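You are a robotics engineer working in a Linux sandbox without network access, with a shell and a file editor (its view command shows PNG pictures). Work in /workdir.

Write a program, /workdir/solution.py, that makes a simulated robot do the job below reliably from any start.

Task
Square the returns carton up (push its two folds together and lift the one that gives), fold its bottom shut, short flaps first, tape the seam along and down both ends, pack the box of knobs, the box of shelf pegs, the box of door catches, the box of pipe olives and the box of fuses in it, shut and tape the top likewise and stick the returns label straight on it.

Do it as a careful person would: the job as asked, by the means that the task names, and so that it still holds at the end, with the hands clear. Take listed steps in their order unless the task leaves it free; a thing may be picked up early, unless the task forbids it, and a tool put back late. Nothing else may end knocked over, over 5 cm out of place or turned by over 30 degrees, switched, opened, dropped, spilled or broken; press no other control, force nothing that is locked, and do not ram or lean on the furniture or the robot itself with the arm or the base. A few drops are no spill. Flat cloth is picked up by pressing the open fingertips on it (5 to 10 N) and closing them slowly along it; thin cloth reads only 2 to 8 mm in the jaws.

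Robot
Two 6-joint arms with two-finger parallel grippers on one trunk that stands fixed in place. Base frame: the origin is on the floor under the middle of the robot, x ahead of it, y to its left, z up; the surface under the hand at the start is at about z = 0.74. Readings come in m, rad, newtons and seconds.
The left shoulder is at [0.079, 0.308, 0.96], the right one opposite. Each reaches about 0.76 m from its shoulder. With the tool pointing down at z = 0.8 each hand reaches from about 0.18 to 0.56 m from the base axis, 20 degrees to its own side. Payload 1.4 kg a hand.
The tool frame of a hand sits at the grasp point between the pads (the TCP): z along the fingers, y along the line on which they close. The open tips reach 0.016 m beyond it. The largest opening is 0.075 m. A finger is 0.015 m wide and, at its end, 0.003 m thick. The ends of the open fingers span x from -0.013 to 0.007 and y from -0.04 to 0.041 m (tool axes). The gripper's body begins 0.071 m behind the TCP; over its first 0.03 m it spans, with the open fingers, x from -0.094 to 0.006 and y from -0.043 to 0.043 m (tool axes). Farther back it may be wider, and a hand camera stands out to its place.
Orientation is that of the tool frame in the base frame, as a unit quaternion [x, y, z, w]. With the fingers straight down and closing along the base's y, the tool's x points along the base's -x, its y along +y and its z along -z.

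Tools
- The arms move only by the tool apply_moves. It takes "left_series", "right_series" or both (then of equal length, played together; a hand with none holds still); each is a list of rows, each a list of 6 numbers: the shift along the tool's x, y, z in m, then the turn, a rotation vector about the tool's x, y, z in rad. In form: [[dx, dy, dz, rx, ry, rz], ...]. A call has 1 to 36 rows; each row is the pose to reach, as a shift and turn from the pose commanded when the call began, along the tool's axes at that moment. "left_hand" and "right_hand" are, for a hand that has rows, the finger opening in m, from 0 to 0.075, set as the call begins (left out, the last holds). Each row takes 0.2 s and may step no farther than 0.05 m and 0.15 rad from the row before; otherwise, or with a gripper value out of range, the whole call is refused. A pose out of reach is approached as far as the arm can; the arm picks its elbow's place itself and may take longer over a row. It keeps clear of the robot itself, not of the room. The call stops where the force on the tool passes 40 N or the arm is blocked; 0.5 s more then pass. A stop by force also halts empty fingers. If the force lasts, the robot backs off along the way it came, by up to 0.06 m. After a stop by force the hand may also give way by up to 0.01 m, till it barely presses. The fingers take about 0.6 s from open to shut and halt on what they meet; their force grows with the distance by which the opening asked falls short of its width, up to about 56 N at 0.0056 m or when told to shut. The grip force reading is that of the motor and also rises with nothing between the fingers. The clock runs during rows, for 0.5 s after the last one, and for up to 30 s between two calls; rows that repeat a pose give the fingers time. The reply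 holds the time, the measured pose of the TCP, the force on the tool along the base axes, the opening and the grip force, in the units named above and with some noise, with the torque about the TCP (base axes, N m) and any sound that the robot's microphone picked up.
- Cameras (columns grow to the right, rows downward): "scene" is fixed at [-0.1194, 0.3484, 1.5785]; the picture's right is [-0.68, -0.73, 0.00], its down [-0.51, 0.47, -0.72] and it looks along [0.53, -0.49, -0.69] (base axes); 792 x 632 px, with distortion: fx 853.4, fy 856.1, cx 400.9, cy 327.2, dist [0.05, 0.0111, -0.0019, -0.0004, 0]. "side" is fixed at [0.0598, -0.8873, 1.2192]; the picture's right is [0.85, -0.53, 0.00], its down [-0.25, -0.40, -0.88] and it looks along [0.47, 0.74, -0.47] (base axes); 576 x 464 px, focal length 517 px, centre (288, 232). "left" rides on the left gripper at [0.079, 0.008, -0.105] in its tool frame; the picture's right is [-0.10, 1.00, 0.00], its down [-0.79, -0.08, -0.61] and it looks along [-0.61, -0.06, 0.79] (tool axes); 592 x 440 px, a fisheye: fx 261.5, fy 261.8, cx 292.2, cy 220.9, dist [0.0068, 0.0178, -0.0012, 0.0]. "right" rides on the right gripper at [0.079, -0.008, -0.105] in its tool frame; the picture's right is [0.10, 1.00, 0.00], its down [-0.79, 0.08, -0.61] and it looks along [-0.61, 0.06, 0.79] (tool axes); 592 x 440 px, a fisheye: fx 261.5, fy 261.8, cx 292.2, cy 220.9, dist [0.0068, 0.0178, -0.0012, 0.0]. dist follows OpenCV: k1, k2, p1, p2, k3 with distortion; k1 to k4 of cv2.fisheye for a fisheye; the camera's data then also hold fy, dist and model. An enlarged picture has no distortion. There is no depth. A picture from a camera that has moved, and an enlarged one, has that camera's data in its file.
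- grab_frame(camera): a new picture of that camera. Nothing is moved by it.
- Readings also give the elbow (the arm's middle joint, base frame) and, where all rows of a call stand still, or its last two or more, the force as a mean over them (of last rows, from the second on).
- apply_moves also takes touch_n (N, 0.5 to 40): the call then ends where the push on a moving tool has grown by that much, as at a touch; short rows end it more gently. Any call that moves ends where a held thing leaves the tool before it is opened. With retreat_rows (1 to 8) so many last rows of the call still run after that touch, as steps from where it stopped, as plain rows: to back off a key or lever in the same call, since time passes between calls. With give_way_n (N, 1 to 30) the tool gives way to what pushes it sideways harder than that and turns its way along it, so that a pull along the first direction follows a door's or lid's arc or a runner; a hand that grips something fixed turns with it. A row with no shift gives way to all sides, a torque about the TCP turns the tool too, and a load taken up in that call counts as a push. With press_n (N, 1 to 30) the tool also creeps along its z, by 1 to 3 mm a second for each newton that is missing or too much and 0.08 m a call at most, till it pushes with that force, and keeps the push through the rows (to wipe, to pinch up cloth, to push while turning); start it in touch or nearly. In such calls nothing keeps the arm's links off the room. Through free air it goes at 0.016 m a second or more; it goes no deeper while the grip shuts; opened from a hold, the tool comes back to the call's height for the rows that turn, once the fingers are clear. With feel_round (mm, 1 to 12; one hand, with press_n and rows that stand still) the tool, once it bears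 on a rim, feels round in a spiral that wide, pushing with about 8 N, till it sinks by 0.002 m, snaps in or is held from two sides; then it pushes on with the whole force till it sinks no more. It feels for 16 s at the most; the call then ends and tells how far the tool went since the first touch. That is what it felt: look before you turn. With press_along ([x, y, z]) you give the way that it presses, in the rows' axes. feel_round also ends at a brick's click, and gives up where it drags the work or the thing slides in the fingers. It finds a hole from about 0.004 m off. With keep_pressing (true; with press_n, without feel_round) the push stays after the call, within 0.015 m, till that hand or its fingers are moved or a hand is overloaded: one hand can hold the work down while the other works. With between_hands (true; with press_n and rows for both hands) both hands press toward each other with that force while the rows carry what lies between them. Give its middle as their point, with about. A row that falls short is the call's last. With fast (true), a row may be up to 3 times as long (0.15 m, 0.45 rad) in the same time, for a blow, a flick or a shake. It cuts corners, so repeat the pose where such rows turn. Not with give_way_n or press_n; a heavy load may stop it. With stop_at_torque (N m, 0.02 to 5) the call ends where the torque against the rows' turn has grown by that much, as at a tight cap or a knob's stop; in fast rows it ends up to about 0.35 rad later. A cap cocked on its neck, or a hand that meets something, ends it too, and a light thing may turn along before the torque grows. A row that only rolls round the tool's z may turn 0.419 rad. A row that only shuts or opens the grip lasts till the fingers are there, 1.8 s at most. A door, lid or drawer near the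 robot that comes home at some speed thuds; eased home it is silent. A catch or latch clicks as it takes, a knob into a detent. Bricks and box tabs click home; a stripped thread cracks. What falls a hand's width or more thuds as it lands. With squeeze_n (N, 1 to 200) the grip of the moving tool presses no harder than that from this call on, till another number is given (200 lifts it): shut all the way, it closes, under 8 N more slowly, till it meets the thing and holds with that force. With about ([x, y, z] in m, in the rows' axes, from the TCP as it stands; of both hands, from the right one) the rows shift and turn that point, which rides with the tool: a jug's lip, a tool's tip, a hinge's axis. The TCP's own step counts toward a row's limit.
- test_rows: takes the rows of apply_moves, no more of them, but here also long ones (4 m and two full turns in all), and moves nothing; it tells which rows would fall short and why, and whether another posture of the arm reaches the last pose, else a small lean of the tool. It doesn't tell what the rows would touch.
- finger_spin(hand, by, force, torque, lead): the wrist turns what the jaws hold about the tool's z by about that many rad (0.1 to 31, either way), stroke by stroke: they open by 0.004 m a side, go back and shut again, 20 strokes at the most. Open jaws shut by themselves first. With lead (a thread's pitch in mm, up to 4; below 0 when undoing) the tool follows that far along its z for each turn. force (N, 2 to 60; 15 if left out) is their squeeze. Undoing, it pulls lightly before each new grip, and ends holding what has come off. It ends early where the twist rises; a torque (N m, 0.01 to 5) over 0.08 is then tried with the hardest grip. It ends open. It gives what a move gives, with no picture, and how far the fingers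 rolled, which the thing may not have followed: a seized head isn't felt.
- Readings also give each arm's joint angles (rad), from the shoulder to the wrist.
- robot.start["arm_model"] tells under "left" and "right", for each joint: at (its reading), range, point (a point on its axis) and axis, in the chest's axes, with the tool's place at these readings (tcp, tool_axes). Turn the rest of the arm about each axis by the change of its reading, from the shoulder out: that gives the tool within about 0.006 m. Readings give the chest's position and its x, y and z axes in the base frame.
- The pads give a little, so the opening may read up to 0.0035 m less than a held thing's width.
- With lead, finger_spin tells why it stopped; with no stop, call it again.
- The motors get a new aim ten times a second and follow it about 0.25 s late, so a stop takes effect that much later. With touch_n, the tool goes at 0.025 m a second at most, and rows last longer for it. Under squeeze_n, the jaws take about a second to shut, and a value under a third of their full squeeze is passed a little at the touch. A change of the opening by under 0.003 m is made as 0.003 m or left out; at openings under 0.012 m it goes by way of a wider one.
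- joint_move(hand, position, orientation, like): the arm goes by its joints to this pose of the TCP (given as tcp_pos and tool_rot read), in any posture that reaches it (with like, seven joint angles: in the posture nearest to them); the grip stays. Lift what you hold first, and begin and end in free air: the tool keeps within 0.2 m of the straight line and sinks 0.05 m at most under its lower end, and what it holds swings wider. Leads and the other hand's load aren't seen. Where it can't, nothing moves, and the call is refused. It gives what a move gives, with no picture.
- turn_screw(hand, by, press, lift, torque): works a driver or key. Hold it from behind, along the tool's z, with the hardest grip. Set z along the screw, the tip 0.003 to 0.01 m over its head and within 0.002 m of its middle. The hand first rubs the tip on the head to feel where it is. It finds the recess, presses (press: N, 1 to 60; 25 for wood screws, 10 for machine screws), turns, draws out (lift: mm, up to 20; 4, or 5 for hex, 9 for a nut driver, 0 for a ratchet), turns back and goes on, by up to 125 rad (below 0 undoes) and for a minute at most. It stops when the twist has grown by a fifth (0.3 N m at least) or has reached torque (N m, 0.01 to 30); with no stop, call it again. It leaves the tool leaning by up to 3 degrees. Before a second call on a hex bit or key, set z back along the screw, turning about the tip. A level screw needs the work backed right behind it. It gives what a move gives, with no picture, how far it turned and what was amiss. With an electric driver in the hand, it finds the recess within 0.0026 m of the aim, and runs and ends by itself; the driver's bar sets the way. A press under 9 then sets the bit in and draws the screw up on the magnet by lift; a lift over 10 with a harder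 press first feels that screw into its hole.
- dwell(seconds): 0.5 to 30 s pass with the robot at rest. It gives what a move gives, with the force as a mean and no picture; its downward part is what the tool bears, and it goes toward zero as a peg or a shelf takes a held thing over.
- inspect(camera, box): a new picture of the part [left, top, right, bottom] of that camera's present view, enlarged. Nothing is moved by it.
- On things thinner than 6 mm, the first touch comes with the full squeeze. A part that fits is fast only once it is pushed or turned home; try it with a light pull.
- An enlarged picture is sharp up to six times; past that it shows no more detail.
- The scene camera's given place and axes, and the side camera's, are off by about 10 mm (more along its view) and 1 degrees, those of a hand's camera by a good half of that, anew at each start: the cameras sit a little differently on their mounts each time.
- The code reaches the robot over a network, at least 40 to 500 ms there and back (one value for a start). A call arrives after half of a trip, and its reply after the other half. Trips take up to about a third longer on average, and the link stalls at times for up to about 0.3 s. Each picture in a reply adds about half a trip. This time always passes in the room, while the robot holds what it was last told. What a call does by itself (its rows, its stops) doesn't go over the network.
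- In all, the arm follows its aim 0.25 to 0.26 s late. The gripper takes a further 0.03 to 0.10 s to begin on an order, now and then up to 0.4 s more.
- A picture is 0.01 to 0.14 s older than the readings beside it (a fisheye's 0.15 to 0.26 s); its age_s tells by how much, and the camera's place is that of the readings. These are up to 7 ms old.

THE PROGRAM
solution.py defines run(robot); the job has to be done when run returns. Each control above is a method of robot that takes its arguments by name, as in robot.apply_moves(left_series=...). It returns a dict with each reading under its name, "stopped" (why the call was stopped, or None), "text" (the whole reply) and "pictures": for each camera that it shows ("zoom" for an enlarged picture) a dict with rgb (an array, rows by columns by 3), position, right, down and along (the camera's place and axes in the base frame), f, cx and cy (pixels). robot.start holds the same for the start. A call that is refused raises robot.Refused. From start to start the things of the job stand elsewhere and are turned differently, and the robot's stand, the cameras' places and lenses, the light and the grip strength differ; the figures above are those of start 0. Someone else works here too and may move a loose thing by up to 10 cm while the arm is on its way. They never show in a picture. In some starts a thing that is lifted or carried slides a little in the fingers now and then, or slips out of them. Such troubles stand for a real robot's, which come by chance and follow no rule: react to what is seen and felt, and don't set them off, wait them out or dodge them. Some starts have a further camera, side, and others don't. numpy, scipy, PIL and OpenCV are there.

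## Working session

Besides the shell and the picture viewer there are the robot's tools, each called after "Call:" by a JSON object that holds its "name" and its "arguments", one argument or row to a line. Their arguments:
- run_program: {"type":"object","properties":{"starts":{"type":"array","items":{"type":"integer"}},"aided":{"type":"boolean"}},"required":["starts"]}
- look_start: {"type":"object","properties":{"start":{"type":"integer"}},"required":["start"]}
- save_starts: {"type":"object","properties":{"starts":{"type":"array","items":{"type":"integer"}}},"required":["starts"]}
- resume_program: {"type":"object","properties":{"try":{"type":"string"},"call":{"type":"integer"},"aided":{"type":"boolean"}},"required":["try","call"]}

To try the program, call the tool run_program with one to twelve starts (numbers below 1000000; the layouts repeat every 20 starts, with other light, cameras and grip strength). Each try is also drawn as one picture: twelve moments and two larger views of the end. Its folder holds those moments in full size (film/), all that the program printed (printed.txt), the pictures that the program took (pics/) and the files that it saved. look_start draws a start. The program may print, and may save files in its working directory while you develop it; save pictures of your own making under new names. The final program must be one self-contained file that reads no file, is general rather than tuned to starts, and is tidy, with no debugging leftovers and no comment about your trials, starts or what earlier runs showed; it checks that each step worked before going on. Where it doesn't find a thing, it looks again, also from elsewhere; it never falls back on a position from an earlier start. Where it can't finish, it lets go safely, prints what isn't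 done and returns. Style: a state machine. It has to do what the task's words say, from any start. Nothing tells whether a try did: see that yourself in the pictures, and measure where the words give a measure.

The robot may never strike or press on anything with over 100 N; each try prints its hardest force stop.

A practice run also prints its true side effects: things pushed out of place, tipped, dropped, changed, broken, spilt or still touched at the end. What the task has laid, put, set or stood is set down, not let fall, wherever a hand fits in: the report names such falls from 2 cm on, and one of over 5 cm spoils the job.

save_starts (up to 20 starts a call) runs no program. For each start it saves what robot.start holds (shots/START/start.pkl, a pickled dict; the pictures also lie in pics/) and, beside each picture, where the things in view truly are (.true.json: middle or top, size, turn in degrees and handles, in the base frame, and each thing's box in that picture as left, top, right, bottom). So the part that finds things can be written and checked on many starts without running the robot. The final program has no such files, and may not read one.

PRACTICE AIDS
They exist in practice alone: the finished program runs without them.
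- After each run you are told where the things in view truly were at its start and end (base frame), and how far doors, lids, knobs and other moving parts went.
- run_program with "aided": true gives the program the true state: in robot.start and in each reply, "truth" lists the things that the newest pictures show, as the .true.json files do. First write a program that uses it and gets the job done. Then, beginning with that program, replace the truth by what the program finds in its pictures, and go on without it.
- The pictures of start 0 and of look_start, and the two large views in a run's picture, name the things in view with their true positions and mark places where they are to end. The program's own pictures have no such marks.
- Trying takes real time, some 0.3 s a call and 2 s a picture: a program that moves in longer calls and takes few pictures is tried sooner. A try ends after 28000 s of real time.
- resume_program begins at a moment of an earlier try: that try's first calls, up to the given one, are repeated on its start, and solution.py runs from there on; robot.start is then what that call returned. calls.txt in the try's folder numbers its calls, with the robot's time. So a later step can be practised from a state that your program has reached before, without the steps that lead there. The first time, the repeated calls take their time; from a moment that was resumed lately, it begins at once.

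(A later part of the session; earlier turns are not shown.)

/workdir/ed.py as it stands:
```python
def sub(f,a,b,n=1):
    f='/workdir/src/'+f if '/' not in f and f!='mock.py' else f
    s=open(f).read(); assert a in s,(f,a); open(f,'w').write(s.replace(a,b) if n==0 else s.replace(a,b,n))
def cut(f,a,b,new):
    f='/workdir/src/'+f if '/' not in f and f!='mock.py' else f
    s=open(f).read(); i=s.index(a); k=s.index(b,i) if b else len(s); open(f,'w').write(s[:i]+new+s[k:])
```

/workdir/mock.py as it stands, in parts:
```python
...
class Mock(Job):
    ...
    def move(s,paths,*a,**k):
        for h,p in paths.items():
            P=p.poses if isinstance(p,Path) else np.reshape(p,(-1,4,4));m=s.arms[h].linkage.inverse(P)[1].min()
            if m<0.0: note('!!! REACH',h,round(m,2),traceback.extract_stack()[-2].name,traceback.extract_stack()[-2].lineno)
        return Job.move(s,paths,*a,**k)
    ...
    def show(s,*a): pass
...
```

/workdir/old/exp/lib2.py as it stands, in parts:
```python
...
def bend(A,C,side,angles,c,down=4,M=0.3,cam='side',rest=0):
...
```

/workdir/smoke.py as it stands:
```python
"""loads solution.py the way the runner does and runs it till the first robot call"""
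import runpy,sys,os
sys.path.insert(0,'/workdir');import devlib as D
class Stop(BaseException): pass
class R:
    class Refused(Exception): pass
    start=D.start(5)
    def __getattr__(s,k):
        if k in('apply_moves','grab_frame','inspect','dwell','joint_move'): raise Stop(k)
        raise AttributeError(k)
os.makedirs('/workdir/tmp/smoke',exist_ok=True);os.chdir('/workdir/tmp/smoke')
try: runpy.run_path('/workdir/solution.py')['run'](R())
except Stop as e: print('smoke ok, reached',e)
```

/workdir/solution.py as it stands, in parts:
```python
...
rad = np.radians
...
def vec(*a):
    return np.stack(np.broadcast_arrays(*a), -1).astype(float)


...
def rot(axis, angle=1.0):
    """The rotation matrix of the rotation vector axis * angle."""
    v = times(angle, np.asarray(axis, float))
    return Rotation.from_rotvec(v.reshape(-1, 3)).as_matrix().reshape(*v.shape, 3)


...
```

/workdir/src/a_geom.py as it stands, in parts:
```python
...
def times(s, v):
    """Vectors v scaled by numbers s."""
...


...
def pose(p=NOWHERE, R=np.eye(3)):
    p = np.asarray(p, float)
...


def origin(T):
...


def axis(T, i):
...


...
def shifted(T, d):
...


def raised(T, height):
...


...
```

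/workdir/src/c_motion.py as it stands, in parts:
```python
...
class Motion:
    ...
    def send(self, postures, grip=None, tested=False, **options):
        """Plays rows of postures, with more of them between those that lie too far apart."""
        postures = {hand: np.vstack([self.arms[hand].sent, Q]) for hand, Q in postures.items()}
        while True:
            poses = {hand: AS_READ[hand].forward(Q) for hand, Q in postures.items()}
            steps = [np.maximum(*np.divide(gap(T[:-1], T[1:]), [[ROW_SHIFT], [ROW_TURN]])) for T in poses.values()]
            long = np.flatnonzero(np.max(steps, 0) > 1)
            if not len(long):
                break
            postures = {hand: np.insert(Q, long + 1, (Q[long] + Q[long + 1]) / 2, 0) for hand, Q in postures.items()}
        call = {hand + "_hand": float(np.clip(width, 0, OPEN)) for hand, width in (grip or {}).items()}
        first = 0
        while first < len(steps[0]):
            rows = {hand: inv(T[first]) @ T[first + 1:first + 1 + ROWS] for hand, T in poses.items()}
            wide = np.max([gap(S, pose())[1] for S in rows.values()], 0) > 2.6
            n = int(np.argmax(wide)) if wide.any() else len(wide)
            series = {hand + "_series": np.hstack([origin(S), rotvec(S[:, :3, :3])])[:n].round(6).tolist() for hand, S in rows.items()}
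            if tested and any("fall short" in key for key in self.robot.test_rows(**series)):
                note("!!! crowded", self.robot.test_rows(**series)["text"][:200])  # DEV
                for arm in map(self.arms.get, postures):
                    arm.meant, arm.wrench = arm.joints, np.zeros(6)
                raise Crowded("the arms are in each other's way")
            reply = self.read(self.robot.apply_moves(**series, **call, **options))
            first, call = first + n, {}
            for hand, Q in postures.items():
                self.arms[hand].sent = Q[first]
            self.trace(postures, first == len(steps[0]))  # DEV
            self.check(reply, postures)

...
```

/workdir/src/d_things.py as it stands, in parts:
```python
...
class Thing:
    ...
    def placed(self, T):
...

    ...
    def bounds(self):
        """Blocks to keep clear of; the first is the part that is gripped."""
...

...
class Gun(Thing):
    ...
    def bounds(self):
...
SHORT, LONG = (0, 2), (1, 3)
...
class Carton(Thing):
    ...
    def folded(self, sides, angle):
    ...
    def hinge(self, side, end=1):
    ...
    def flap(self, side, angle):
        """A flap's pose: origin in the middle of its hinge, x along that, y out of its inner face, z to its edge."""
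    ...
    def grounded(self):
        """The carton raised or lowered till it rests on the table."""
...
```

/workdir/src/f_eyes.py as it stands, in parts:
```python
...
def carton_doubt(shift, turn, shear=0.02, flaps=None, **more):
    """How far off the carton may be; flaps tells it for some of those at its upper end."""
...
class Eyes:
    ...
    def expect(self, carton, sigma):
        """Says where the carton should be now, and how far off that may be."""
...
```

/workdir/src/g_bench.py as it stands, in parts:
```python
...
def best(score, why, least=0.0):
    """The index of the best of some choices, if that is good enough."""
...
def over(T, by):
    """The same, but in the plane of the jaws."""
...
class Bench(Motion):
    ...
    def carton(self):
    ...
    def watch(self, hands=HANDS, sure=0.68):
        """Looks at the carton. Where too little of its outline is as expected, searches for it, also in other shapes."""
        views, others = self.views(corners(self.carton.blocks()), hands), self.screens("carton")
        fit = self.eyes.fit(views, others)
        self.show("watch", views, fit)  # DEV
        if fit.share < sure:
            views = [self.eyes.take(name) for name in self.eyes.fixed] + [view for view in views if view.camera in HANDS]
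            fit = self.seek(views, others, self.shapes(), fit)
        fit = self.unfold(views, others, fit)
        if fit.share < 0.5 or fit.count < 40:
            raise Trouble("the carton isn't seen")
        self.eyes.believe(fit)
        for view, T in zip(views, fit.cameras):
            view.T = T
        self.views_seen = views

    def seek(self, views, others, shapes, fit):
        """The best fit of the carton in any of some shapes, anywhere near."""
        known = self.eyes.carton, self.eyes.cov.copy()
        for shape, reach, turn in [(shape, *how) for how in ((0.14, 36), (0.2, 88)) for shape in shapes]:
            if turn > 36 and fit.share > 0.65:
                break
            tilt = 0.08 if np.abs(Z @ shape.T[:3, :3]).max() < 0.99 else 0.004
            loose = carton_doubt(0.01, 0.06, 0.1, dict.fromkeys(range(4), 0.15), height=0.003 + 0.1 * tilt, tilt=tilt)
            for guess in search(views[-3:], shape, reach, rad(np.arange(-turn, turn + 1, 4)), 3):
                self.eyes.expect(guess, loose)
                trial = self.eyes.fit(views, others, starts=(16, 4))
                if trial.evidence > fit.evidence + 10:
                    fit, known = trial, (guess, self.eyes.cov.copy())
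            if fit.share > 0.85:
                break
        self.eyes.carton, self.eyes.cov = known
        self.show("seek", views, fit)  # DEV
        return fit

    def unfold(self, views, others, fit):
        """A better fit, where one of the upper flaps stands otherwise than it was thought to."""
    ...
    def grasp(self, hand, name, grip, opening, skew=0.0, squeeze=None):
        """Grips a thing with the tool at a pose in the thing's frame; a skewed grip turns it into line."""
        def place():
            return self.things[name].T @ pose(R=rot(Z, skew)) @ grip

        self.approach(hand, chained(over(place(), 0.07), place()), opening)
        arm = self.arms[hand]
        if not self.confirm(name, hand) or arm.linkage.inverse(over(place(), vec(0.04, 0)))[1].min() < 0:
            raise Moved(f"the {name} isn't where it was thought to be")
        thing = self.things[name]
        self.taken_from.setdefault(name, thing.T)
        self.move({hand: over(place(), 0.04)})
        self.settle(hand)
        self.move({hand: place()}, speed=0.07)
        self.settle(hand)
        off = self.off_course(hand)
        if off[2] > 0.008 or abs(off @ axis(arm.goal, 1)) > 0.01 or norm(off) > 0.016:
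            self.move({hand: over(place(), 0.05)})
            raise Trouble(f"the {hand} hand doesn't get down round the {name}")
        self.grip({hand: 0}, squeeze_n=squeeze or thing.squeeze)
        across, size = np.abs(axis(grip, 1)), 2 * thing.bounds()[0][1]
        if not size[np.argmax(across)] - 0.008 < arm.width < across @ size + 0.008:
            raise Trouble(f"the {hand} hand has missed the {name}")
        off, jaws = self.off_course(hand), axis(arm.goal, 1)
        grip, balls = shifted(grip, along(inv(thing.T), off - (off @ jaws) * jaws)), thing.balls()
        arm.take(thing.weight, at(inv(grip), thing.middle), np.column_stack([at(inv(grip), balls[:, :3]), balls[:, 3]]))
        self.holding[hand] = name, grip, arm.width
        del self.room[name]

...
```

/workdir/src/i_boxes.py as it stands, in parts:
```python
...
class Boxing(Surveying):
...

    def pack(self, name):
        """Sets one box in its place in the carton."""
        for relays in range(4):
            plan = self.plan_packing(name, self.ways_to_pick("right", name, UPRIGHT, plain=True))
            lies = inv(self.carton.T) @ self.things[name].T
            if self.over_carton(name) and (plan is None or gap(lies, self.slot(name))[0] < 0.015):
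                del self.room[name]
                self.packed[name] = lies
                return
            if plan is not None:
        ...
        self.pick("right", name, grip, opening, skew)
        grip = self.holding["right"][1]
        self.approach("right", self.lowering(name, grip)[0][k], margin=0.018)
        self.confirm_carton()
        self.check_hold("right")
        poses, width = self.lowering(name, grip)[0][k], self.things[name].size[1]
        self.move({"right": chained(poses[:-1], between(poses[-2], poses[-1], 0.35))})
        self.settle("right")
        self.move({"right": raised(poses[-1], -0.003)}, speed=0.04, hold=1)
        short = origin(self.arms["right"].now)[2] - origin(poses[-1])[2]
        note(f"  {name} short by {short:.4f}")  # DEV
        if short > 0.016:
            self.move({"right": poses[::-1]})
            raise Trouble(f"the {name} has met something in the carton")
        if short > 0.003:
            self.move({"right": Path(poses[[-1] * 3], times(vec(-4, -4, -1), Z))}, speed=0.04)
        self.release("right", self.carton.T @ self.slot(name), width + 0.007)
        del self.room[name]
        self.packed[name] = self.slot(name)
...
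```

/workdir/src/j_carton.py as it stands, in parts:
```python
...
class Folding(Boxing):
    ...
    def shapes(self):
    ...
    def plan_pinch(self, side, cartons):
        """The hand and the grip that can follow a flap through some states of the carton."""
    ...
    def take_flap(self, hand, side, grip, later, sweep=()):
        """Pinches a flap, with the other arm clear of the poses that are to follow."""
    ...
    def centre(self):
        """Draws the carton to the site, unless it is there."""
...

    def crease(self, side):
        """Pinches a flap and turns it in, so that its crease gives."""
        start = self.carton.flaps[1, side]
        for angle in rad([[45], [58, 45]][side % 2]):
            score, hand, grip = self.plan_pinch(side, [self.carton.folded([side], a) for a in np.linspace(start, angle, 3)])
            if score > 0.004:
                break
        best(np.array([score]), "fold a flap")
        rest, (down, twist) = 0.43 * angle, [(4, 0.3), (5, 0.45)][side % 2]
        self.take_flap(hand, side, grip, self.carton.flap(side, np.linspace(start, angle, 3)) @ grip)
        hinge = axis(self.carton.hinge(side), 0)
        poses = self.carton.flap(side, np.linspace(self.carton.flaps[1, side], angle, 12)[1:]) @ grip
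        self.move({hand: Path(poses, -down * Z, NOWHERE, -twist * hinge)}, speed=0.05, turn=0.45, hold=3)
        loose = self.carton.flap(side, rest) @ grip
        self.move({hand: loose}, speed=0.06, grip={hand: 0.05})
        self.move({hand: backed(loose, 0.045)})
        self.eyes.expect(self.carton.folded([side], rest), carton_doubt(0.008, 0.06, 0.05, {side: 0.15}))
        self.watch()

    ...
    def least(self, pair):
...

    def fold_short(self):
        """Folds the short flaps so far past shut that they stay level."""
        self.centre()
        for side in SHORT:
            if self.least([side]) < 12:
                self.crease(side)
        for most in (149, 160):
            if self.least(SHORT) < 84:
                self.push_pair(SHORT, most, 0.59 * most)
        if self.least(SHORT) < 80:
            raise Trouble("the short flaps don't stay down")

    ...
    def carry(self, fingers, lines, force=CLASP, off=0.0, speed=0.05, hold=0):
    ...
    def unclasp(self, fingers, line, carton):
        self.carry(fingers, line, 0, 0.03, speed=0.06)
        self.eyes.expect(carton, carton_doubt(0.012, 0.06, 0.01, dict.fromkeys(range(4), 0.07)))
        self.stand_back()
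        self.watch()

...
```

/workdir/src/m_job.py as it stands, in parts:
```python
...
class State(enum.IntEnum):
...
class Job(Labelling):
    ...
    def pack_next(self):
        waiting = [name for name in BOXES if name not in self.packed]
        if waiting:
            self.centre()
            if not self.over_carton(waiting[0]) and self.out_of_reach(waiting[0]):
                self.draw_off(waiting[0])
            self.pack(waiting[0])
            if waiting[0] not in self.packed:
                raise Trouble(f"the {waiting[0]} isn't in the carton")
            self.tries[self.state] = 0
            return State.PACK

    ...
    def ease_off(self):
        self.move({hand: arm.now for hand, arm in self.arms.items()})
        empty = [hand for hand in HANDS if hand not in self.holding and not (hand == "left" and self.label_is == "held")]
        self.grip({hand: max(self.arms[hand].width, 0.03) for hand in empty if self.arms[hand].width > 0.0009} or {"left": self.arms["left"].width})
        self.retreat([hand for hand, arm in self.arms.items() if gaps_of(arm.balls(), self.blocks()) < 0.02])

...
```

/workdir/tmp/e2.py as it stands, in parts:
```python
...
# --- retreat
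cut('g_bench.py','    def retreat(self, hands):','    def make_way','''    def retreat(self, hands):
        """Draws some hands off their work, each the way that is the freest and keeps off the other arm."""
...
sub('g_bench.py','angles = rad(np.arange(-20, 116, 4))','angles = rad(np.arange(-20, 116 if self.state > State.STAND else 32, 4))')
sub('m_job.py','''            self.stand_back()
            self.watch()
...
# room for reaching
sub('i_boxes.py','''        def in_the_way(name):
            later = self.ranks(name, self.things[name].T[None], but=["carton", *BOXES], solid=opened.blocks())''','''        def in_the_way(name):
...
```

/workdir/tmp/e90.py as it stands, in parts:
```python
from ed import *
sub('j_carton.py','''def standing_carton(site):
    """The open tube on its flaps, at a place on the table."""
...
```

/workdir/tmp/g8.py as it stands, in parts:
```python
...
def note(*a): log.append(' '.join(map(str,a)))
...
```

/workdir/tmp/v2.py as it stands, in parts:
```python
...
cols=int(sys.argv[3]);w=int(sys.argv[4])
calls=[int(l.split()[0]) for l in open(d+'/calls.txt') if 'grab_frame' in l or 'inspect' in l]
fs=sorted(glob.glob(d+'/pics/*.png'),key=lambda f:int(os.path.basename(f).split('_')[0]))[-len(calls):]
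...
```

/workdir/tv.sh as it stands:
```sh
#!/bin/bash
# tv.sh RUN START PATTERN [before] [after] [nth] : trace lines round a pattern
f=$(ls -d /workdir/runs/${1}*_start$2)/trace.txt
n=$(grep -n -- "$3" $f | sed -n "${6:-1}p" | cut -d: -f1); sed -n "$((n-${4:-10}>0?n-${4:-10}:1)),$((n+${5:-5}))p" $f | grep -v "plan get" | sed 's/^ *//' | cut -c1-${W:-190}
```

```bash
cd /workdir; sed -n '/^class Linkage/,/^AS_READ/p' src/a_geom.py src/b_room.py | head -110; grep -n "JOINT_LOW *[=,]" src/[ab]*.py | head -3;  W=230 ./tv.sh 065 206 "passed its limit" 4 3 | cut -c1-230
```

```text
class Linkage:
    """Where an arm truly is for its joints' readings. Its errors are those of its stand (a shift and a tilt),
    of its six readings and of its camera's mount (a shift and a turn along the tool's axes), and how much
    its large and its small joints give beyond their motors."""

    def __init__(self, hand, errors=np.zeros(19)):
        self.base = pose(SHOULDER[hand] + errors[:3], rot((*errors[3:5], 0)))
        self.offset, self.mount, self.give = errors[5:11], errors[11:17], np.repeat(errors[17:], 3)

    def sag(self, Q):
        return self.offset + self.give / STIFFNESS * own_weight(Q)

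    def chain(self, Q):
        """A point on each joint's axis, the axes, and the tool's pose."""
        q = np.moveaxis(Q + self.sag(Q), -1, 0)
        B = self.base[:3, :3]
        out, across, up = heading(q[0]) @ B.T, heading(q[0] + math.pi / 2) @ B.T, B[:, 2]

        def link(angle):
            return times(np.sin(angle), out) + times(np.cos(angle), up)

        pitch = q[1] + q[2] + q[3]
        shoulder = origin(self.base) + SHOULDER_OUT * out
        elbow = shoulder + UPPER_ARM * link(q[1])
        wrist = elbow + FOREARM * link(q[1] + q[2] - FOREARM_BEND)
        ahead, under = link(pitch), link(pitch + math.pi / 2)
        centre = wrist + WRIST_LINK * ahead
        z = times(np.cos(q[4]), ahead) - times(np.sin(q[4]), across)
        side = np.cross(z, under)
        x = times(np.cos(q[5]), under) + times(np.sin(q[5]), side)
        R = columns(x, np.cross(z, x), z)
        points = np.stack(np.broadcast_arrays(origin(self.base), shoulder, elbow, wrist, centre, centre), -2)
        turns = np.stack(np.broadcast_arrays(up, across, across, across, under, z), -2)
        return points, turns, pose(centre + R @ WRIST_TO_TCP, R)

    def forward(self, Q):
        return self.chain(Q)[2]

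    def torques(self, Q, wrench):
        """The joints' torques for a force and a torque at the TCP."""
        points, turns, T = self.chain(Q)
        force, torque = wrench[..., None, :3], wrench[..., None, 3:]
        return dot(turns, torque + np.cross(origin(T)[..., None, :] - points, force))

    def step(self, Q, nudge):
        """A small turn of the joints that gives a small shift and turn of the tool, as far as that is cheap."""
        weights = vec(1, 1, 1, 0.15, 0.15, 0.15)
        J = self.torques(Q, np.diag(weights))
        return J.T @ np.linalg.solve(J @ J.T + 0.035 ** 2 * np.eye(6), weights * nudge)

    def inverse(self, T):
        """Elbow-up readings for a tool pose, and how far (rad) they stay from their limits."""
        T = inv(self.base) @ T
        cx, cy, cz = np.moveaxis(at(T, -WRIST_TO_TCP), -1, 0)
        yaw = np.arctan2(cy, cx)
        out = times(np.cos(yaw), T[..., 0, :3]) + times(np.sin(yaw), T[..., 1, :3])
        across = times(np.cos(yaw), T[..., 1, :3]) - times(np.sin(yaw), T[..., 0, :3])
        pitch = (np.arctan2(out[..., 2], T[..., 2, 2]) + 0.5) % (2 * math.pi) - 0.5
        r = np.hypot(cx, cy) - SHOULDER_OUT - WRIST_LINK * np.sin(pitch)
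        h = cz - WRIST_LINK * np.cos(pitch)
        cos_bend = (r * r + h * h - UPPER_ARM ** 2 - FOREARM ** 2) / (2 * UPPER_ARM * FOREARM)
        bend = np.arccos(np.clip(cos_bend, -1, 1))
        upper = np.arctan2(r, h) - np.arctan2(FOREARM * np.sin(bend), UPPER_ARM + FOREARM * np.cos(bend))
        Q = vec(yaw, upper, bend + FOREARM_BEND, pitch - upper - bend - FOREARM_BEND,
                np.arcsin(np.clip(-across[..., 2], -1, 1)), np.arctan2(across[..., 0], across[..., 1]))
        Q = Q - self.sag(Q - self.sag(Q - self.offset))
        spare = np.minimum(Q - JOINT_LOW, JOINT_HIGH - Q)
        spare[..., 2] = np.minimum(spare[..., 2], 4 * (0.995 - cos_bend))
        return Q, spare.min(-1)

    def camera(self, Q, mounted=HAND_CAMERA):
        return self.forward(Q) @ nudged(mounted, self.mount)

    def balls(self, Q, width, held=NO_BALLS):
        """Middles and radii of the balls that stand for the arm and for what it holds."""
        points, turns, T = self.chain(Q)
        shoulder, elbow, wrist, centre = np.moveaxis(points[..., 1:5, :], -2, 0)
        across, under = turns[..., 1, :], turns[..., 4, :]
        line = unit(wrist - elbow)
        forearm = pose(elbow, columns(line, across, np.cross(line, across)) @ rot(Y, FOREARM_BEND))
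        fingers = FINGER_BALLS + (0, width / 2, 0, 0)
        fingers[1::2, 1] *= -1
        tool = np.vstack([HAND_BALLS, fingers, held])
        middles = [np.stack([shoulder + (elbow - shoulder) * s for s in np.linspace(0, 1, 6)], -2),
                   all_at(forearm, FOREARM_BALLS[:, :3]),
                   np.stack([centre - 0.062 * under, 0.35 * wrist + 0.65 * centre - 0.015 * under], -2), all_at(T, tool[:, :3])]
        return np.concatenate(middles, -2), np.concatenate([[0.042] * 5, [0.047], FOREARM_BALLS[:, 3], [0.038, 0.04], tool[:, 3]])


AS_READ = {hand: Linkage(hand) for hand in HANDS}
src/a_geom.py:192:JOINT_LOW = vec(-2.58, -1.535, 0.34, -1.535, -1.42, -2.059)
src/a_geom.py:288:        spare = np.minimum(Q - JOINT_LOW, JOINT_HIGH - Q)
[123] t=174.3 l p=[399,-87,754] e=[-3,10,-4] a=3 F=[-1,6,8] w=0 r p=[567,-443,847] e=[-2,0,-9] a=1 F=[6,-8,3] w=0
span 0.4223 0.4025
[124] t=177.7 l p=[400,-89,750] e=[-9,22,-21] a=6 F=[-4,7,3] w=0 r p=[519,-321,923] e=[8,-11,19] a=4 F=[1,-3,11] w=0
[125] t=180.6 l p=[358,-2,888] e=[1,-4,-3] a=0 F=[2,-1,-1] w=0
[126] t=182.8 r p=[492,-267,893] e=[15,-29,37] a=5 F=[-1,-1,-1] w=0 | stopped: stopped in row 9 (right hand): the force on the tool passed its limit at 40 N (the readings are from after the stop); the commanded pose is now the mea
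!!! TROUBLE SQUARE stopped in row 9 (right hand): the force on the tool passed its limit at 40 N (the readings are from after the stop)
[129] t=185.3 l p=[357,-2,887] e=[0,0,0] a=0 F=[-2,-1,0] w=0 r p=[489,-262,887] e=[0,1,0] a=0 F=[1,0,1] w=0
[130] t=186.5 l p=[357,-2,887] e=[0,0,0] a=0 F=[0,0,0] w=0
```

```bash
cd /workdir; for b in knobs "shelf pegs" "door catches" "pipe olives" fuses; do echo -n "$b: "; grep -h "$b short by" runs/0{65,66,68,73}_*/trace.txt | awk '{printf "%d\n", $NF*1000+0.5}' | sort -n | tr '\n' ' '; echo; done; awk '$2>640 && $2<700' runs/077_start328/calls.txt | tr '\n' ';' | sed 's/ s / /g;s/apply_moves/M/g;s/test_rows/t/g;s/grab_frame/G/g;s/inspect/I/g' | cut -c1-100; ls runs/077_start328/pics/*right.png | wc -l; grep -n "door catches short" runs/0{65,66,68,73}_*/trace.txt | awk '$NF>0.006' | cut -c1-120
```

```text
knobs: -3 -3 -2 -2 -2 -1 -1 -1 -1 -1 -1 -1 -1 -1 0 0 0 0 0 0 0 0 0 0 0 0 1 1 1 1 2 3 3 
shelf pegs: -2 -2 -1 -1 -1 -1 0 0 0 1 3 4 5 5 5 5 5 5 6 6 6 6 6 6 6 7 7 7 7 8 9 10 
door catches: -3 -2 -2 -1 -1 0 0 0 0 0 1 1 2 3 3 3 4 4 4 5 5 6 6 6 8 11 12 13 13 13 13 
pipe olives: -3 -2 -2 -2 -2 -2 -2 -2 -2 -2 -1 -1 -1 -1 -1 0 0 0 0 0 0 1 2 2 2 3 4 5 6 
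fuses: -5 -3 -3 -3 -2 -2 -1 -1 -1 -1 -1 -1 -1 -1 -1 -1 -1 0 0 0 0 0 0 0 0 1 2 3 4 
568 642.8 M;569 642.9 I;570 643.0 I;571 643.0 G;572 644.1 M;573 645.2 M;574 646.2 M;575 647.2 M;576 
81
runs/065_start189/trace.txt:502:  door catches short by 0.0114
runs/065_start195/trace.txt:414:  door catches short by 0.0133
runs/065_start200/trace.txt:481:  door catches short by 0.0082
runs/068_start237/trace.txt:428:  door catches short by 0.0133
runs/068_start247/trace.txt:439:  door catches short by 0.0130
runs/073_start273/trace.txt:461:  door catches short by 0.0132
runs/073_start274/trace.txt:575:  door catches short by 0.0118
runs/073_start281/trace.txt:524:  door catches short by 0.0063
```

```bash
cd /workdir; for s in "073 273" "073 274" "068 237" "068 247"; do W=260 ./tv.sh $s "door catches short" 4 9 | cut -c1-260; echo; done; grep -n "HAND_BALLS *=" -A8 src/a_geom.py | cut -c1-200;  grep -n "FINGER_BALLS *=" -A4 src/a_geom.py | cut -c1-200; grep -n "^LENGTH\|^HINGE\|^LID\|^TIP" src/*.py
```

```text
[499] t=619.6 r p=[443,-166,985] e=[-4,-1,3] a=0 F=[-2,0,-2] w=39/13
see watch [502] sc+le+ri share 0.92 m 0.92 n 575 0.94/0.93/0.88 p [ 0.46  -0.153  0.791] wall [ 0.394 -0.209  0.791] yaw -50.2 up 1.00 corner 91 flaps [0, 0, 5, 0] TRUE [0.528, -0.096, 0.792] yaw -50.0 tilt 90 ltf=4 bw=91 lw=89 rw=89
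[503] t=623.1 r p=[422,-183,809] e=[1,1,1] a=0 F=[0,0,2] w=39/14
[504] t=624.7 r p=[421,-185,795] e=[5,3,16] a=1 F=[-1,2,8] w=39/15
door catches short by 0.0132
[505] t=625.9 r p=[422,-186,796] e=[5,2,17] a=2 F=[0,2,10] w=46
[506] t=628.9 r p=[447,-165,980] e=[-1,-1,-2] a=0 F=[-1,0,-1] w=47
[508] t=633.6 r p=[366,-224,999] e=[0,0,0] a=0 F=[3,1,1] w=47
[510] t=636.5 r p=[389,-238,1015] e=[-1,0,-1] a=1 F=[0,0,0] w=47
see packed door catches [511] ri share 0.77 m 0.89 n 13 0.77 p [ 0.416 -0.189  0.764] yaw -49.7 TRUE [0.418, -0.188, 0.764] 131.0 0
=== PACK call 511 t=636.5 real 1145
packing pipe olives 0.117 (9, np.float64(0.006106185759110542))
[513] t=639.0 l p=[489,168,910] e=[-3,3,-3] a=1 F=[4,2,-1] w=66
[515] t=643.5 r p=[312,65,934] e=[0,0,0] a=0 F=[-3,-3,-1] w=68

see watch [623] sc+ri share 0.88 m 0.88 n 363 0.94/0.82 p [ 0.468 -0.15   0.789] wall [ 0.402 -0.206  0.789] yaw -51.9 up 1.00 corner 92 flaps [0, -1, 0, 0] TRUE [0.532, -0.094, 0.792] yaw -52.0 tilt 90 bw=92 rw=88 lw=88 bbf=90
[624] t=877.4 r p=[430,-178,808] e=[-2,0,2] a=0 F=[0,0,0] w=39/13
[625] t=878.5 r p=[432,-178,806] e=[1,1,-1] a=0 F=[-2,-1,0] w=39/13
[626] t=880.3 r p=[431,-179,792] e=[4,3,15] a=1 F=[-1,1,5] w=39/13
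door catches short by 0.0118
[627] t=881.7 r p=[429,-181,793] e=[2,1,15] a=1 F=[-2,-2,8] w=47
[628] t=884.9 r p=[455,-161,976] e=[1,1,-4] a=0 F=[-2,1,-1] w=47
[630] t=887.6 r p=[394,-239,1011] e=[1,1,-1] a=0 F=[2,0,0] w=47
see packed door catches [631] ri share 0.62 m 0.79 n 24 0.62 p [ 0.427 -0.181  0.762] yaw -53.7 TRUE [0.422, -0.179, 0.764] 126.0 0
=== PACK call 631 t=887.6 real 1514
packing pipe olives 0.1136 (10, np.float64(0.005501295119336006))
[633] t=890.6 r p=[576,-327,844] e=[-8,1,4] a=1 q=0.75/0.68 F=[-2,1,0] w=68
see confirm pipe olives [635] sc+ri share 1.00 m 1.05 n 34 1.00 p [ 0.586 -0.321  0.755] yaw 58.9 TRUE [0.582, -0.319, 0.756] -121.0 0
[636] t=892.6 r p=[582,-325,812] e=[-3,0,3] a=0 q=0.79/0.77 F=[-3,0,1] w=68

see watch [473] sc+le+ri share 0.90 m 0.90 n 396 0.97/0.83/0.89 p [ 0.468 -0.148  0.79 ] wall [ 0.399 -0.201  0.79 ] yaw -54.5 up 1.00 corner 92 flaps [0, 0, -1, -1] TRUE [0.54, -0.094, 0.792] yaw -55.0 tilt 90 bw=92 lw=88 rw=88 bbf=90
[474] t=690.4 r p=[425,-176,809] e=[-2,0,1] a=0 F=[0,0,-1] w=39/9
[475] t=691.6 r p=[427,-177,806] e=[-1,-1,-1] a=0 F=[-1,0,0] w=39/10
[476] t=693.4 r p=[426,-178,795] e=[4,2,16] a=1 F=[0,2,8] w=39/9
door catches short by 0.0133
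[477] t=694.7 r p=[427,-178,795] e=[4,2,17] a=2 F=[-1,0,9] w=47
[478] t=697.9 r p=[454,-160,977] e=[0,-2,-4] a=1 F=[-1,0,-2] w=47
[480] t=699.9 r p=[360,-161,1012] e=[-1,-1,-1] a=0 F=[2,1,3] w=47
see packed door catches [481] ri share 0.54 m 0.73 n 26 0.54 p [ 0.419 -0.178  0.764] yaw -52.0 TRUE [0.421, -0.178, 0.764] -53.0 0
=== PACK call 481 t=699.9 real 1950
packing pipe olives 0.1162 (10, np.float64(0.006876609698015301))
[483] t=705.4 l p=[342,81,917] e=[0,0,0] a=0 F=[-2,0,0] w=66
[485] t=708.8 l p=[443,131,984] e=[0,1,-1] a=1 F=[-2,-1,0] w=66
[487] t=711.5 r p=[276,97,841] e=[-1,-2,1] a=0 F=[-1,-4,-1] w=68

[516] t=606.9 r p=[454,-164,978] e=[1,-2,-3] a=0 F=[2,2,0] w=39/13
see watch [520] sc+si+le+ri share 0.91 m 0.91 n 622 0.89/0.99/0.84/0.91 p [ 0.466 -0.153  0.791] wall [ 0.399 -0.209  0.791] yaw -52.1 up 1.00 corner 92 flaps [0, 0, 0, -2] TRUE [0.533, -0.098, 0.792] yaw -52.0 tilt 90 bw=92 rw=88 lw=88 bbf=90 fbf=90
[521] t=610.7 r p=[430,-181,808] e=[0,-1,0] a=0 F=[0,1,-1] w=39/14
[522] t=612.3 r p=[429,-183,795] e=[4,2,16] a=2 F=[-1,1,6] w=39/13
door catches short by 0.0130
[523] t=613.5 r p=[430,-185,795] e=[4,0,17] a=2 F=[-2,0,8] w=47
[524] t=616.5 r p=[454,-163,979] e=[0,-1,-2] a=0 F=[0,0,-1] w=47
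[526] t=618.0 r p=[365,-164,1013] e=[2,0,-1] a=0 F=[3,0,1] w=47
see packed door catches [527] ri share 0.92 m 0.99 n 24 0.92 p [ 0.423 -0.183  0.765] yaw -49.5 TRUE [0.423, -0.186, 0.764] 130.0 0
=== PACK call 527 t=618.0 real 1688
packing pipe olives -1 ()
shuttle pipe olives by left lean 0 skew 0 to [0.325 0.04  0.756] 60.0
[529] t=622.0 l p=[364,199,837] e=[-1,2,-3] a=0 F=[2,0,0] w=69
see confirm pipe olives [532] sc+si+le share 1.00 m 1.05 n 36 1.00 p [0.364 0.196 0.755] yaw 6.0 TRUE [0.366, 0.197, 0.756] -174.0 0

201:HAND_BALLS = np.array([(-0.044, 0, -0.166, 0.036), (-0.044, 0, -0.128, 0.034), (-0.044, 0, -0.092, 0.036),
202-                       (0.085, 0, -0.115, 0.022), (0.05, 0, -0.11, 0.011), (0.02, 0, -0.105, 0.011)]
203-                      + [(x, y, -0.083, 0.02) for x in (-0.076, -0.012) for y in (-0.026, 0.026)])
204-FINGER_BALLS = np.repeat([(-0.052, 0.01, -0.056, 0.018), (-0.032, 0.008, -0.036, 0.014), (-0.01, 0.01, -0.052, 0.016),
205-                          (-0.008, 0.007, -0.026, 0.012), (-0.006, 0.004, -0.006, 0.009), (-0.003, 0.002, 0.009, 0.007)],
206-                         2, axis=0)
207-FOREARM_BALLS = np.array([(0.027, y, 0.051, 0.05) for y in (-0.035, 0.035)]
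208-                         + [(x, 0, 0.06, 0.036) for x in (0.086, 0.12, 0.155, 0.19)] + [(0.245, 0, 0.06, 0.048)])
209-FORE, BODY, CAMERA, FINGERS, TIPS = (slice(*s) for s in ((6, 13), (15, 25), (18, 21), (25, 37), (31, 37)))
204:FINGER_BALLS = np.repeat([(-0.052, 0.01, -0.056, 0.018), (-0.032, 0.008, -0.036, 0.014), (-0.01, 0.01, -0.052, 0.016),
205-                          (-0.008, 0.007, -0.026, 0.012), (-0.006, 0.004, -0.006, 0.009), (-0.003, 0.002, 0.009, 0.007)],
206-                         2, axis=0)
207-FOREARM_BALLS = np.array([(0.027, y, 0.051, 0.05) for y in (-0.035, 0.035)]
208-                         + [(x, 0, 0.06, 0.036) for x in (0.086, 0.12, 0.155, 0.19)] + [(0.245, 0, 0.06, 0.048)])
src/a_geom.py:198:TIP = vec(0, 0, 0.016)
src/d_things.py:119:LENGTH, WIDTH, BOARD = 0.24, 0.17, 0.0036
src/d_things.py:120:HINGE = (0.047, 0.0505)
src/d_things.py:124:LID = HINGE[1] + BOARD / 2
```

```bash
cd /workdir; cat > tmp/e91.py <<'E'
from ed import *
cut('g_bench.py','''        known = self.eyes.carton, self.eyes.cov.copy()
        self.eyes.expect(carton, carton_doubt(0.004''','''        self.eyes.carton, self.eyes.cov = known
        return fit

    def confirm_carton''','''        return self.rival(views, others, fit, carton)

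    def rival(self, views, others, fit, carton):
        """The better of a fit and that of the carton in another shape."""
        known = self.eyes.carton, self.eyes.cov.copy()
        self.eyes.expect(carton, carton_doubt(0.004, 0.03, 0.03, dict.fromkeys(range(4), 0.06), height=0.002))
        trial = self.eyes.fit(views, others, starts=(8, 1))
        self.show("rival", views, trial)  # DEV
        if trial.evidence > fit.evidence + 5:
            return trial
''')
sub('g_bench.py','''        fit = self.unfold(views, others, fit)
''','''        if self.state is State.TURN and abs(axis(fit.thing.T, 2)[2]) > 0.9:
            fit = self.rival(views, others, fit, fit.thing.placed(fit.thing.T @ pose(R=rot(X, math.pi))).grounded())
        fit = self.unfold(views, others, fit)
''')
sub('g_bench.py','''Where too little of its outline is as expected, searches for it, also in other shapes."""''',
'''Where too little of its outline is as expected, searches for it, also in other shapes.
        Either way up it has much the same outline, so both are tried while it is being turned over."""''')
sub('g_bench.py','''        self.grip({hand: 0}, squeeze_n=squeeze or thing.squeeze)
        across, size = np.abs(axis(grip, 1)), 2 * thing.bounds()[0][1]
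        if not size[np.argmax(across)] - 0.008 < arm.width < across @ size + 0.008:
            raise''','''        self.grip({hand: 0}, squeeze_n=squeeze or thing.squeeze)
        across, size = np.abs(axis(grip, 1)), 2 * thing.bounds()[0][1]
        if arm.width > across @ size + 0.002:
            self.move({hand: raised(arm.goal, 0.003)}, hold=4)
        if not size[np.argmax(across)] - 0.008 < arm.width < across @ size + 0.008:
            self.grip({hand: opening})
            raise''')
sub('m_job.py','max(self.arms[hand].width, 0.03) for hand in empty','max(self.arms[hand].width + 0.008, 0.03) for hand in empty')
sub('j_carton.py','''        self.carry(fingers, line, 0, 0.03, speed=0.06)
        self.eyes.expect(carton, carton_doubt(0.012, 0.06, 0.01, dict.fromkeys(range(4), 0.07)))
''','''        self.eyes.expect(carton, carton_doubt(0.012, 0.06, 0.01, dict.fromkeys(range(4), 0.07)))
        self.carry(fingers, line, 0, 0.03, speed=0.06)
''')
cut('j_carton.py','''    def crease(self, side):''','''        hinge = axis(self.carton.hinge(side), 0)''','''    def bend(self, side, angles):
        """Pinches a flap and turns it to the first of some angles (degrees) that a hand can reach, so that its crease gives."""
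        start = self.carton.flaps[1, side]
        for angle in rad(angles):
            score, hand, grip = self.plan_pinch(side, [self.carton.folded([side], a) for a in np.linspace(start, angle, 3)])
            if score > 0.004:
                break
        best(np.array([score]), "bend a flap")
        rest, (down, twist) = max(0.43 * angle, 0), [(4, 0.3), (5, 0.45)][side % 2]
        self.take_flap(hand, side, grip, self.carton.flap(side, np.linspace(start, angle, 3)) @ grip)
''')
sub('j_carton.py','''        hinge = axis(self.carton.hinge(side), 0)
''','''        hinge = np.sign(angle) * axis(self.carton.hinge(side), 0)
''')
sub('j_carton.py','''            if self.least([side]) < 12:
                self.crease(side)
        for most''','''            if self.least([side]) < 12:
                self.bend(side, [45])
        for most''')
sub('j_carton.py','''            if self.least([side]) < 12:
                self.crease(side)
        if self.least(LONG) < 44''','''            if self.least([side]) < 12:
                self.bend(side, [58, 45])
        if self.least(LONG) < 44''')
sub('j_carton.py','''    def fold_short(self):''','''    def straighten(self):
        """Bends back the flaps that lean over the opening."""
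        for angle in (-20, -40):
            for side in range(4):
                if self.least([side]) > 14:
                    self.bend(side, [angle, angle / 2])

    def fold_short(self):''')
sub('m_job.py','''        if waiting:
            self.centre()
''','''        if waiting:
            self.straighten()
            self.centre()
''')
cut('i_boxes.py','''        self.move({"right": raised(poses[-1], -0.003)}, speed=0.04, hold=1)''','''        note(f"  {name} short by''','''        short = self.sink(poses[-1])
        if short > 0.009:
            poses = shifted(poses, times(vec(0, 0, 0.002, 0.005, 0.005), -axis(self.carton.T, 1)))
            self.move({"right": raised(poses[-1], short + 0.008)}, speed=0.04, hold=1)
            short = self.sink(poses[-1])
''')
sub('i_boxes.py','''    def pack(self, name):
        """Sets one box in its place in the carton."""''','''    def sink(self, T):
        """Lowers the right hand to a pose, and tells how far it stays above it."""
        self.move({"right": raised(T, -0.003)}, speed=0.04, hold=1)
        return origin(self.arms["right"].now)[2] - origin(T)[2]

    def pack(self, name):
        """Sets one box in its place in the carton. If a finger lands on the box beside it, it goes down a little farther off."""''')
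E
./py tmp/e91.py; grep -n "crease" src/*.py mock.py | cut -c1-160; sed -n '/def pack(/,/check_packed(name)/p' src/i_boxes.py | tail -28; cat mk.sh; sed -n 1,200p src/z_dev.py | grep -n "EXPERIMENT\|NO_SIDE\|RESUME" 
```

```text
src/j_carton.py:345:        """Pinches a flap and turns it to the first of some angles (degrees) that a hand can reach, so that its crease gives."""
            if relays == 3:
                raise Trouble(f"the right hand can't pack the {name}")
            self.relay(name)
        (_, grip, opening, skew), k = plan
        self.pick("right", name, grip, opening, skew)
        grip = self.holding["right"][1]
        self.approach("right", self.lowering(name, grip)[0][k], margin=0.018)
        self.confirm_carton()
        self.check_hold("right")
        poses, width = self.lowering(name, grip)[0][k], self.things[name].size[1]
        self.move({"right": chained(poses[:-1], between(poses[-2], poses[-1], 0.35))})
        self.settle("right")
        short = self.sink(poses[-1])
        if short > 0.009:
            poses = shifted(poses, times(vec(0, 0, 0.002, 0.005, 0.005), -axis(self.carton.T, 1)))
            self.move({"right": raised(poses[-1], short + 0.008)}, speed=0.04, hold=1)
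            short = self.sink(poses[-1])
        note(f"  {name} short by {short:.4f}")  # DEV
        if short > 0.016:
            self.move({"right": poses[::-1]})
            raise Trouble(f"the {name} has met something in the carton")
        if short > 0.003:
            self.move({"right": Path(poses[[-1] * 3], times(vec(-4, -4, -1), Z))}, speed=0.04)
        self.release("right", self.carton.T @ self.slot(name), width + 0.007)
        del self.room[name]
        self.packed[name] = self.slot(name)
        self.move({"right": chained(backed(poses[-1], 0.025), poses[-3::-1])})
        self.check_packed(name)
#!/bin/bash
# mk.sh ['python lines to append']  -> solution.py = library + dev helpers + settings
cd /workdir; cat src/*.py > solution.py; printf '%s\n' "$@" >> solution.py; python3 -m py_compile solution.py
69:    robot.no_side = dev_start() // 20 % 2 == 1 and NO_SIDE
73:        for f in glob.glob(f"/workdir/runs/{RESUME}*_start{dev_start()}/cp_*.pkl"):
81:    try: (EXPERIMENT or Job.run)(job)
84:STOP, NO_SIDE, EXPERIMENT, RESUME, DUMP_ONLY = (), True, None, "", False
```

```bash
cd /workdir; sed -n 55,90p src/z_dev.py | cut -c1-220; for s in 1 5 12; do SEED=2 ./py mock.py $s 2>&1 | tail -1; done
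./mk.sh 'STOP=("TOP_SHORT",)' 'RESUME="073"' 'def EXPERIMENT(job):
    job.state=State.TURN
    job.eyes.expect(job.carton.placed(job.carton.T@pose(R=rot(X,math.pi))).grounded(),carton_doubt(0.003,0.015))
    note("fall back ->",job.fall_back(),job.on_end())
    job.state=State.PACK
    for side,a in ((SHORT[0],65),(SHORT[1],45),(LONG[0],58)): job.bend(side,[a,45])
    note("BENT")
    job.run()'; ./py smoke.py
```

```text
    note(f"=== {self.state.name} call {self.calls()} t={t:.1f} real {time.time() - T_REAL:.0f}")
    with open(f"cp_{self.calls():04d}_{self.state.name}.pkl", "wb") as f: pickle.dump({"t": t, "call": self.calls(), "job": plain(self)}, f)
    return self.state.name in STOP
def dump(self, views):
    with open("survey.pkl", "wb") as f:
        pickle.dump({"job": plain(self), "views": plain(views), "images": [cv2.imencode(".jpg", v.rgb, [cv2.IMWRITE_JPEG_QUALITY, 97, cv2.IMWRITE_JPEG_SAMPLING_FACTOR, cv2.IMWRITE_JPEG_SAMPLING_FACTOR_444])[1] for v in v
    if DUMP_ONLY: raise SystemExit
Job.show, Job.checkpoint, Job.dump = show, checkpoint, dump
T_REAL = time.time()
def revive(data, robot):
    job = unplain(data); job.robot = robot; job.__dict__.setdefault("taped", None); job.mishaps = Trouble, robot.Refused, ValueError, LookupError; job.eyes.motion, job.eyes.arms = job, job.arms
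    return job
def run(robot):
    import traceback
    robot.no_side = dev_start() // 20 % 2 == 1 and NO_SIDE
    job = None
    if robot.start["time_s"] > 0:
        found = []
        for f in glob.glob(f"/workdir/runs/{RESUME}*_start{dev_start()}/cp_*.pkl"):
            call = int(os.path.basename(f).split("_")[1])
            try: t = [float(l.split()[1]) for l in open(os.path.dirname(f) + "/calls.txt") if l.split()[0] == str(call)]
            except OSError: continue
            if t and abs(t[0] - robot.start["time_s"]) < 2.5: found.append(f)
        f = max(found); d = pickle.load(open(f, "rb"))
        job = revive(d["job"], robot); job.base = d["call"]; job.tries = dict.fromkeys(State, 0); note("resumed", f)
    else: job = Job(robot)
    try: (EXPERIMENT or Job.run)(job)
    except SystemExit: pass
    except Exception: note("!!! CRASH", traceback.format_exc()); raise
STOP, NO_SIDE, EXPERIMENT, RESUME, DUMP_ONLY = (), True, None, "", False
1 The carton is packed, taped and labelled.
5 The carton is packed, taped and labelled.
12 The carton is packed, taped and labelled.Traceback (most recent call last):
  File "/workdir/smoke.py", line 12, in <module>
    try: runpy.run_path('/workdir/solution.py')['run'](R())
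         ~~~~~~~~~~~~~~~~~~~~~~~~~~~~~~~~~~~~~~~~~~~~~^^^^^
  File "/workdir/solution.py", line 3533, in run
    try: (EXPERIMENT or Job.run)(job)
         ~~~~~~~~~~~~~~~~~~~~~~~^^^^^
  File "/workdir/solution.py", line 3541, in EXPERIMENT
    job.eyes.expect(job.carton.placed(job.carton.T@pose(R=rot(X,math.pi))).grounded(),carton_doubt(0.003,0.015))
                    ^^^^^^^^^^^^^^^^^
AttributeError: 'NoneType' object has no attribute 'placed'
```

Call:
{"name": "resume_program", "arguments": {
  "try": "073_start268",
  "call": 385,
  "aided": true
}}

```text
start 268: the program ran to its end; ended at 750 s after 231 calls; force stops 0; side effects: none; picture: runs/078_start268/film.png
truly, at the start (base frame, m): returns carton middle [0.531, -0.146, 0.742], turned -89.0 degrees; box of knobs middle [0.345, -0.139, 0.758], turned -49.0 degrees; returns carton inside top [0.486, -0.146, 0.828], turned -89.0 degrees; box of shelf pegs middle [0.346, 0.013, 0.755], turned -14.0 degrees; box of door catches middle [0.372, 0.133, 0.757], turned 95.0 degrees; box of pipe olives middle [0.453, 0.036, 0.756], turned -56.0 degrees; box of fuses middle [0.475, 0.164, 0.754], turned 127.0 degrees; returns label middle [0.621, 0.092, 0.815], turned -123.0 degrees; returns carton front bottom flap middle [0.437, -0.147, 0.742], turned to 0.0 degrees (shut 90.0, open 0.0); returns carton left bottom flap middle [0.441, -0.112, 0.749], turned to 0.0 degrees (shut 90.0, open 0.0); returns carton back bottom flap middle [0.439, -0.317, 0.752], turned to 0.0 degrees (shut 90.0, open 0.0); returns carton right bottom flap middle [0.443, -0.352, 0.745], turned to -0.0 degrees (shut 90.0, open 0.0); returns carton left wall middle [0.531, -0.111, 0.749], turned to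 2.0 degrees (shut 90.0, open 0.0); returns carton back wall middle [0.533, -0.316, 0.752], turned to 178.0 degrees (shut 90.0, open 0.0); returns carton right wall middle [0.533, -0.351, 0.745], turned to 2.0 degrees (shut 90.0, open 0.0); returns carton front top flap middle [0.625, -0.145, 0.742], turned to 0.0 degrees (shut 90.0, open 0.0)
truly, at the end (base frame, m): returns carton middle [0.508, -0.11, 0.792], turned -48.0 degrees; box of knobs middle [0.481, -0.14, 0.765], turned -47.0 degrees; returns carton inside top [0.443, -0.168, 0.748], turned -48.0 degrees; box of shelf pegs middle [0.439, -0.177, 0.759], turned -48.0 degrees; box of door catches middle [0.403, -0.206, 0.764], turned -50.0 degrees; box of pipe olives middle [0.478, -0.142, 0.799], turned -47.0 degrees; box of fuses middle [0.409, -0.201, 0.795], turned -47.0 degrees; returns label middle [0.621, 0.092, 0.815], turned -123.0 degrees; returns carton back top flap middle [0.383, -0.232, 0.886], turned to -0.7 degrees (shut 90.0, open 0.0); returns carton right top flap middle [0.529, -0.263, 0.882], turned to -2.7 degrees (shut 90.0, open 0.0); returns carton back wall middle [0.383, -0.231, 0.792], turned to 92.2 degrees (shut 90.0, open 0.0); returns carton front top flap middle [0.508, -0.11, 0.886], turned to -0.9 degrees (shut 90.0, open 0.0); returns carton left top flap middle [0.362, -0.079, 0.882], turned to -2.6 degrees (shut 90.0, open 0.0); returns carton right wall middle [0.527, -0.261, 0.792], turned to 87.8 degrees (shut 90.0, open 0.0); returns carton back bottom flap middle [0.415, -0.203, 0.742], turned to 90.0 degrees (shut 90.0, open 0.0); returns carton left wall middle [0.364, -0.081, 0.792], turned to 87.8 degrees (shut 90.0, open 0.0)
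truly, parts that move: returns carton front bottom flap turns from 90 (shut) to 0 (open) degrees: 0 at the start, -5.9 to 90.3 on the way, 90 at the end; returns carton left bottom flap turns from 90 (shut) to 0 (open) degrees: 0 at the start, -0.3 to 141.1 on the way, 89.8 at the end; returns carton back bottom flap turns from 90 (shut) to 0 (open) degrees: 0 at the start, -5.2 to 90.3 on the way, 90 at the end; returns carton right bottom flap turns from 90 (shut) to 0 (open) degrees: -0 at the start, -1 to 160.7 on the way, 89.8 at the end; returns carton left wall turns from 90 (shut) to 0 (open) degrees: 2 at the start, 2 to 135 on the way, 87.8 at the end; returns carton back wall turns from 90 (shut) to 0 (open) degrees: 178 at the start, 45 to 178 on the way, 92.2 at the end; returns carton right wall turns from 90 (shut) to 0 (open) degrees: 2 at the start, 2 to 135 on the way, 87.8 at the end; returns carton front top flap turns from 90 (shut) to 0 (open) degrees: 0 at the start, -0.9 to 2.6 on the way, -0.9 at the end
```

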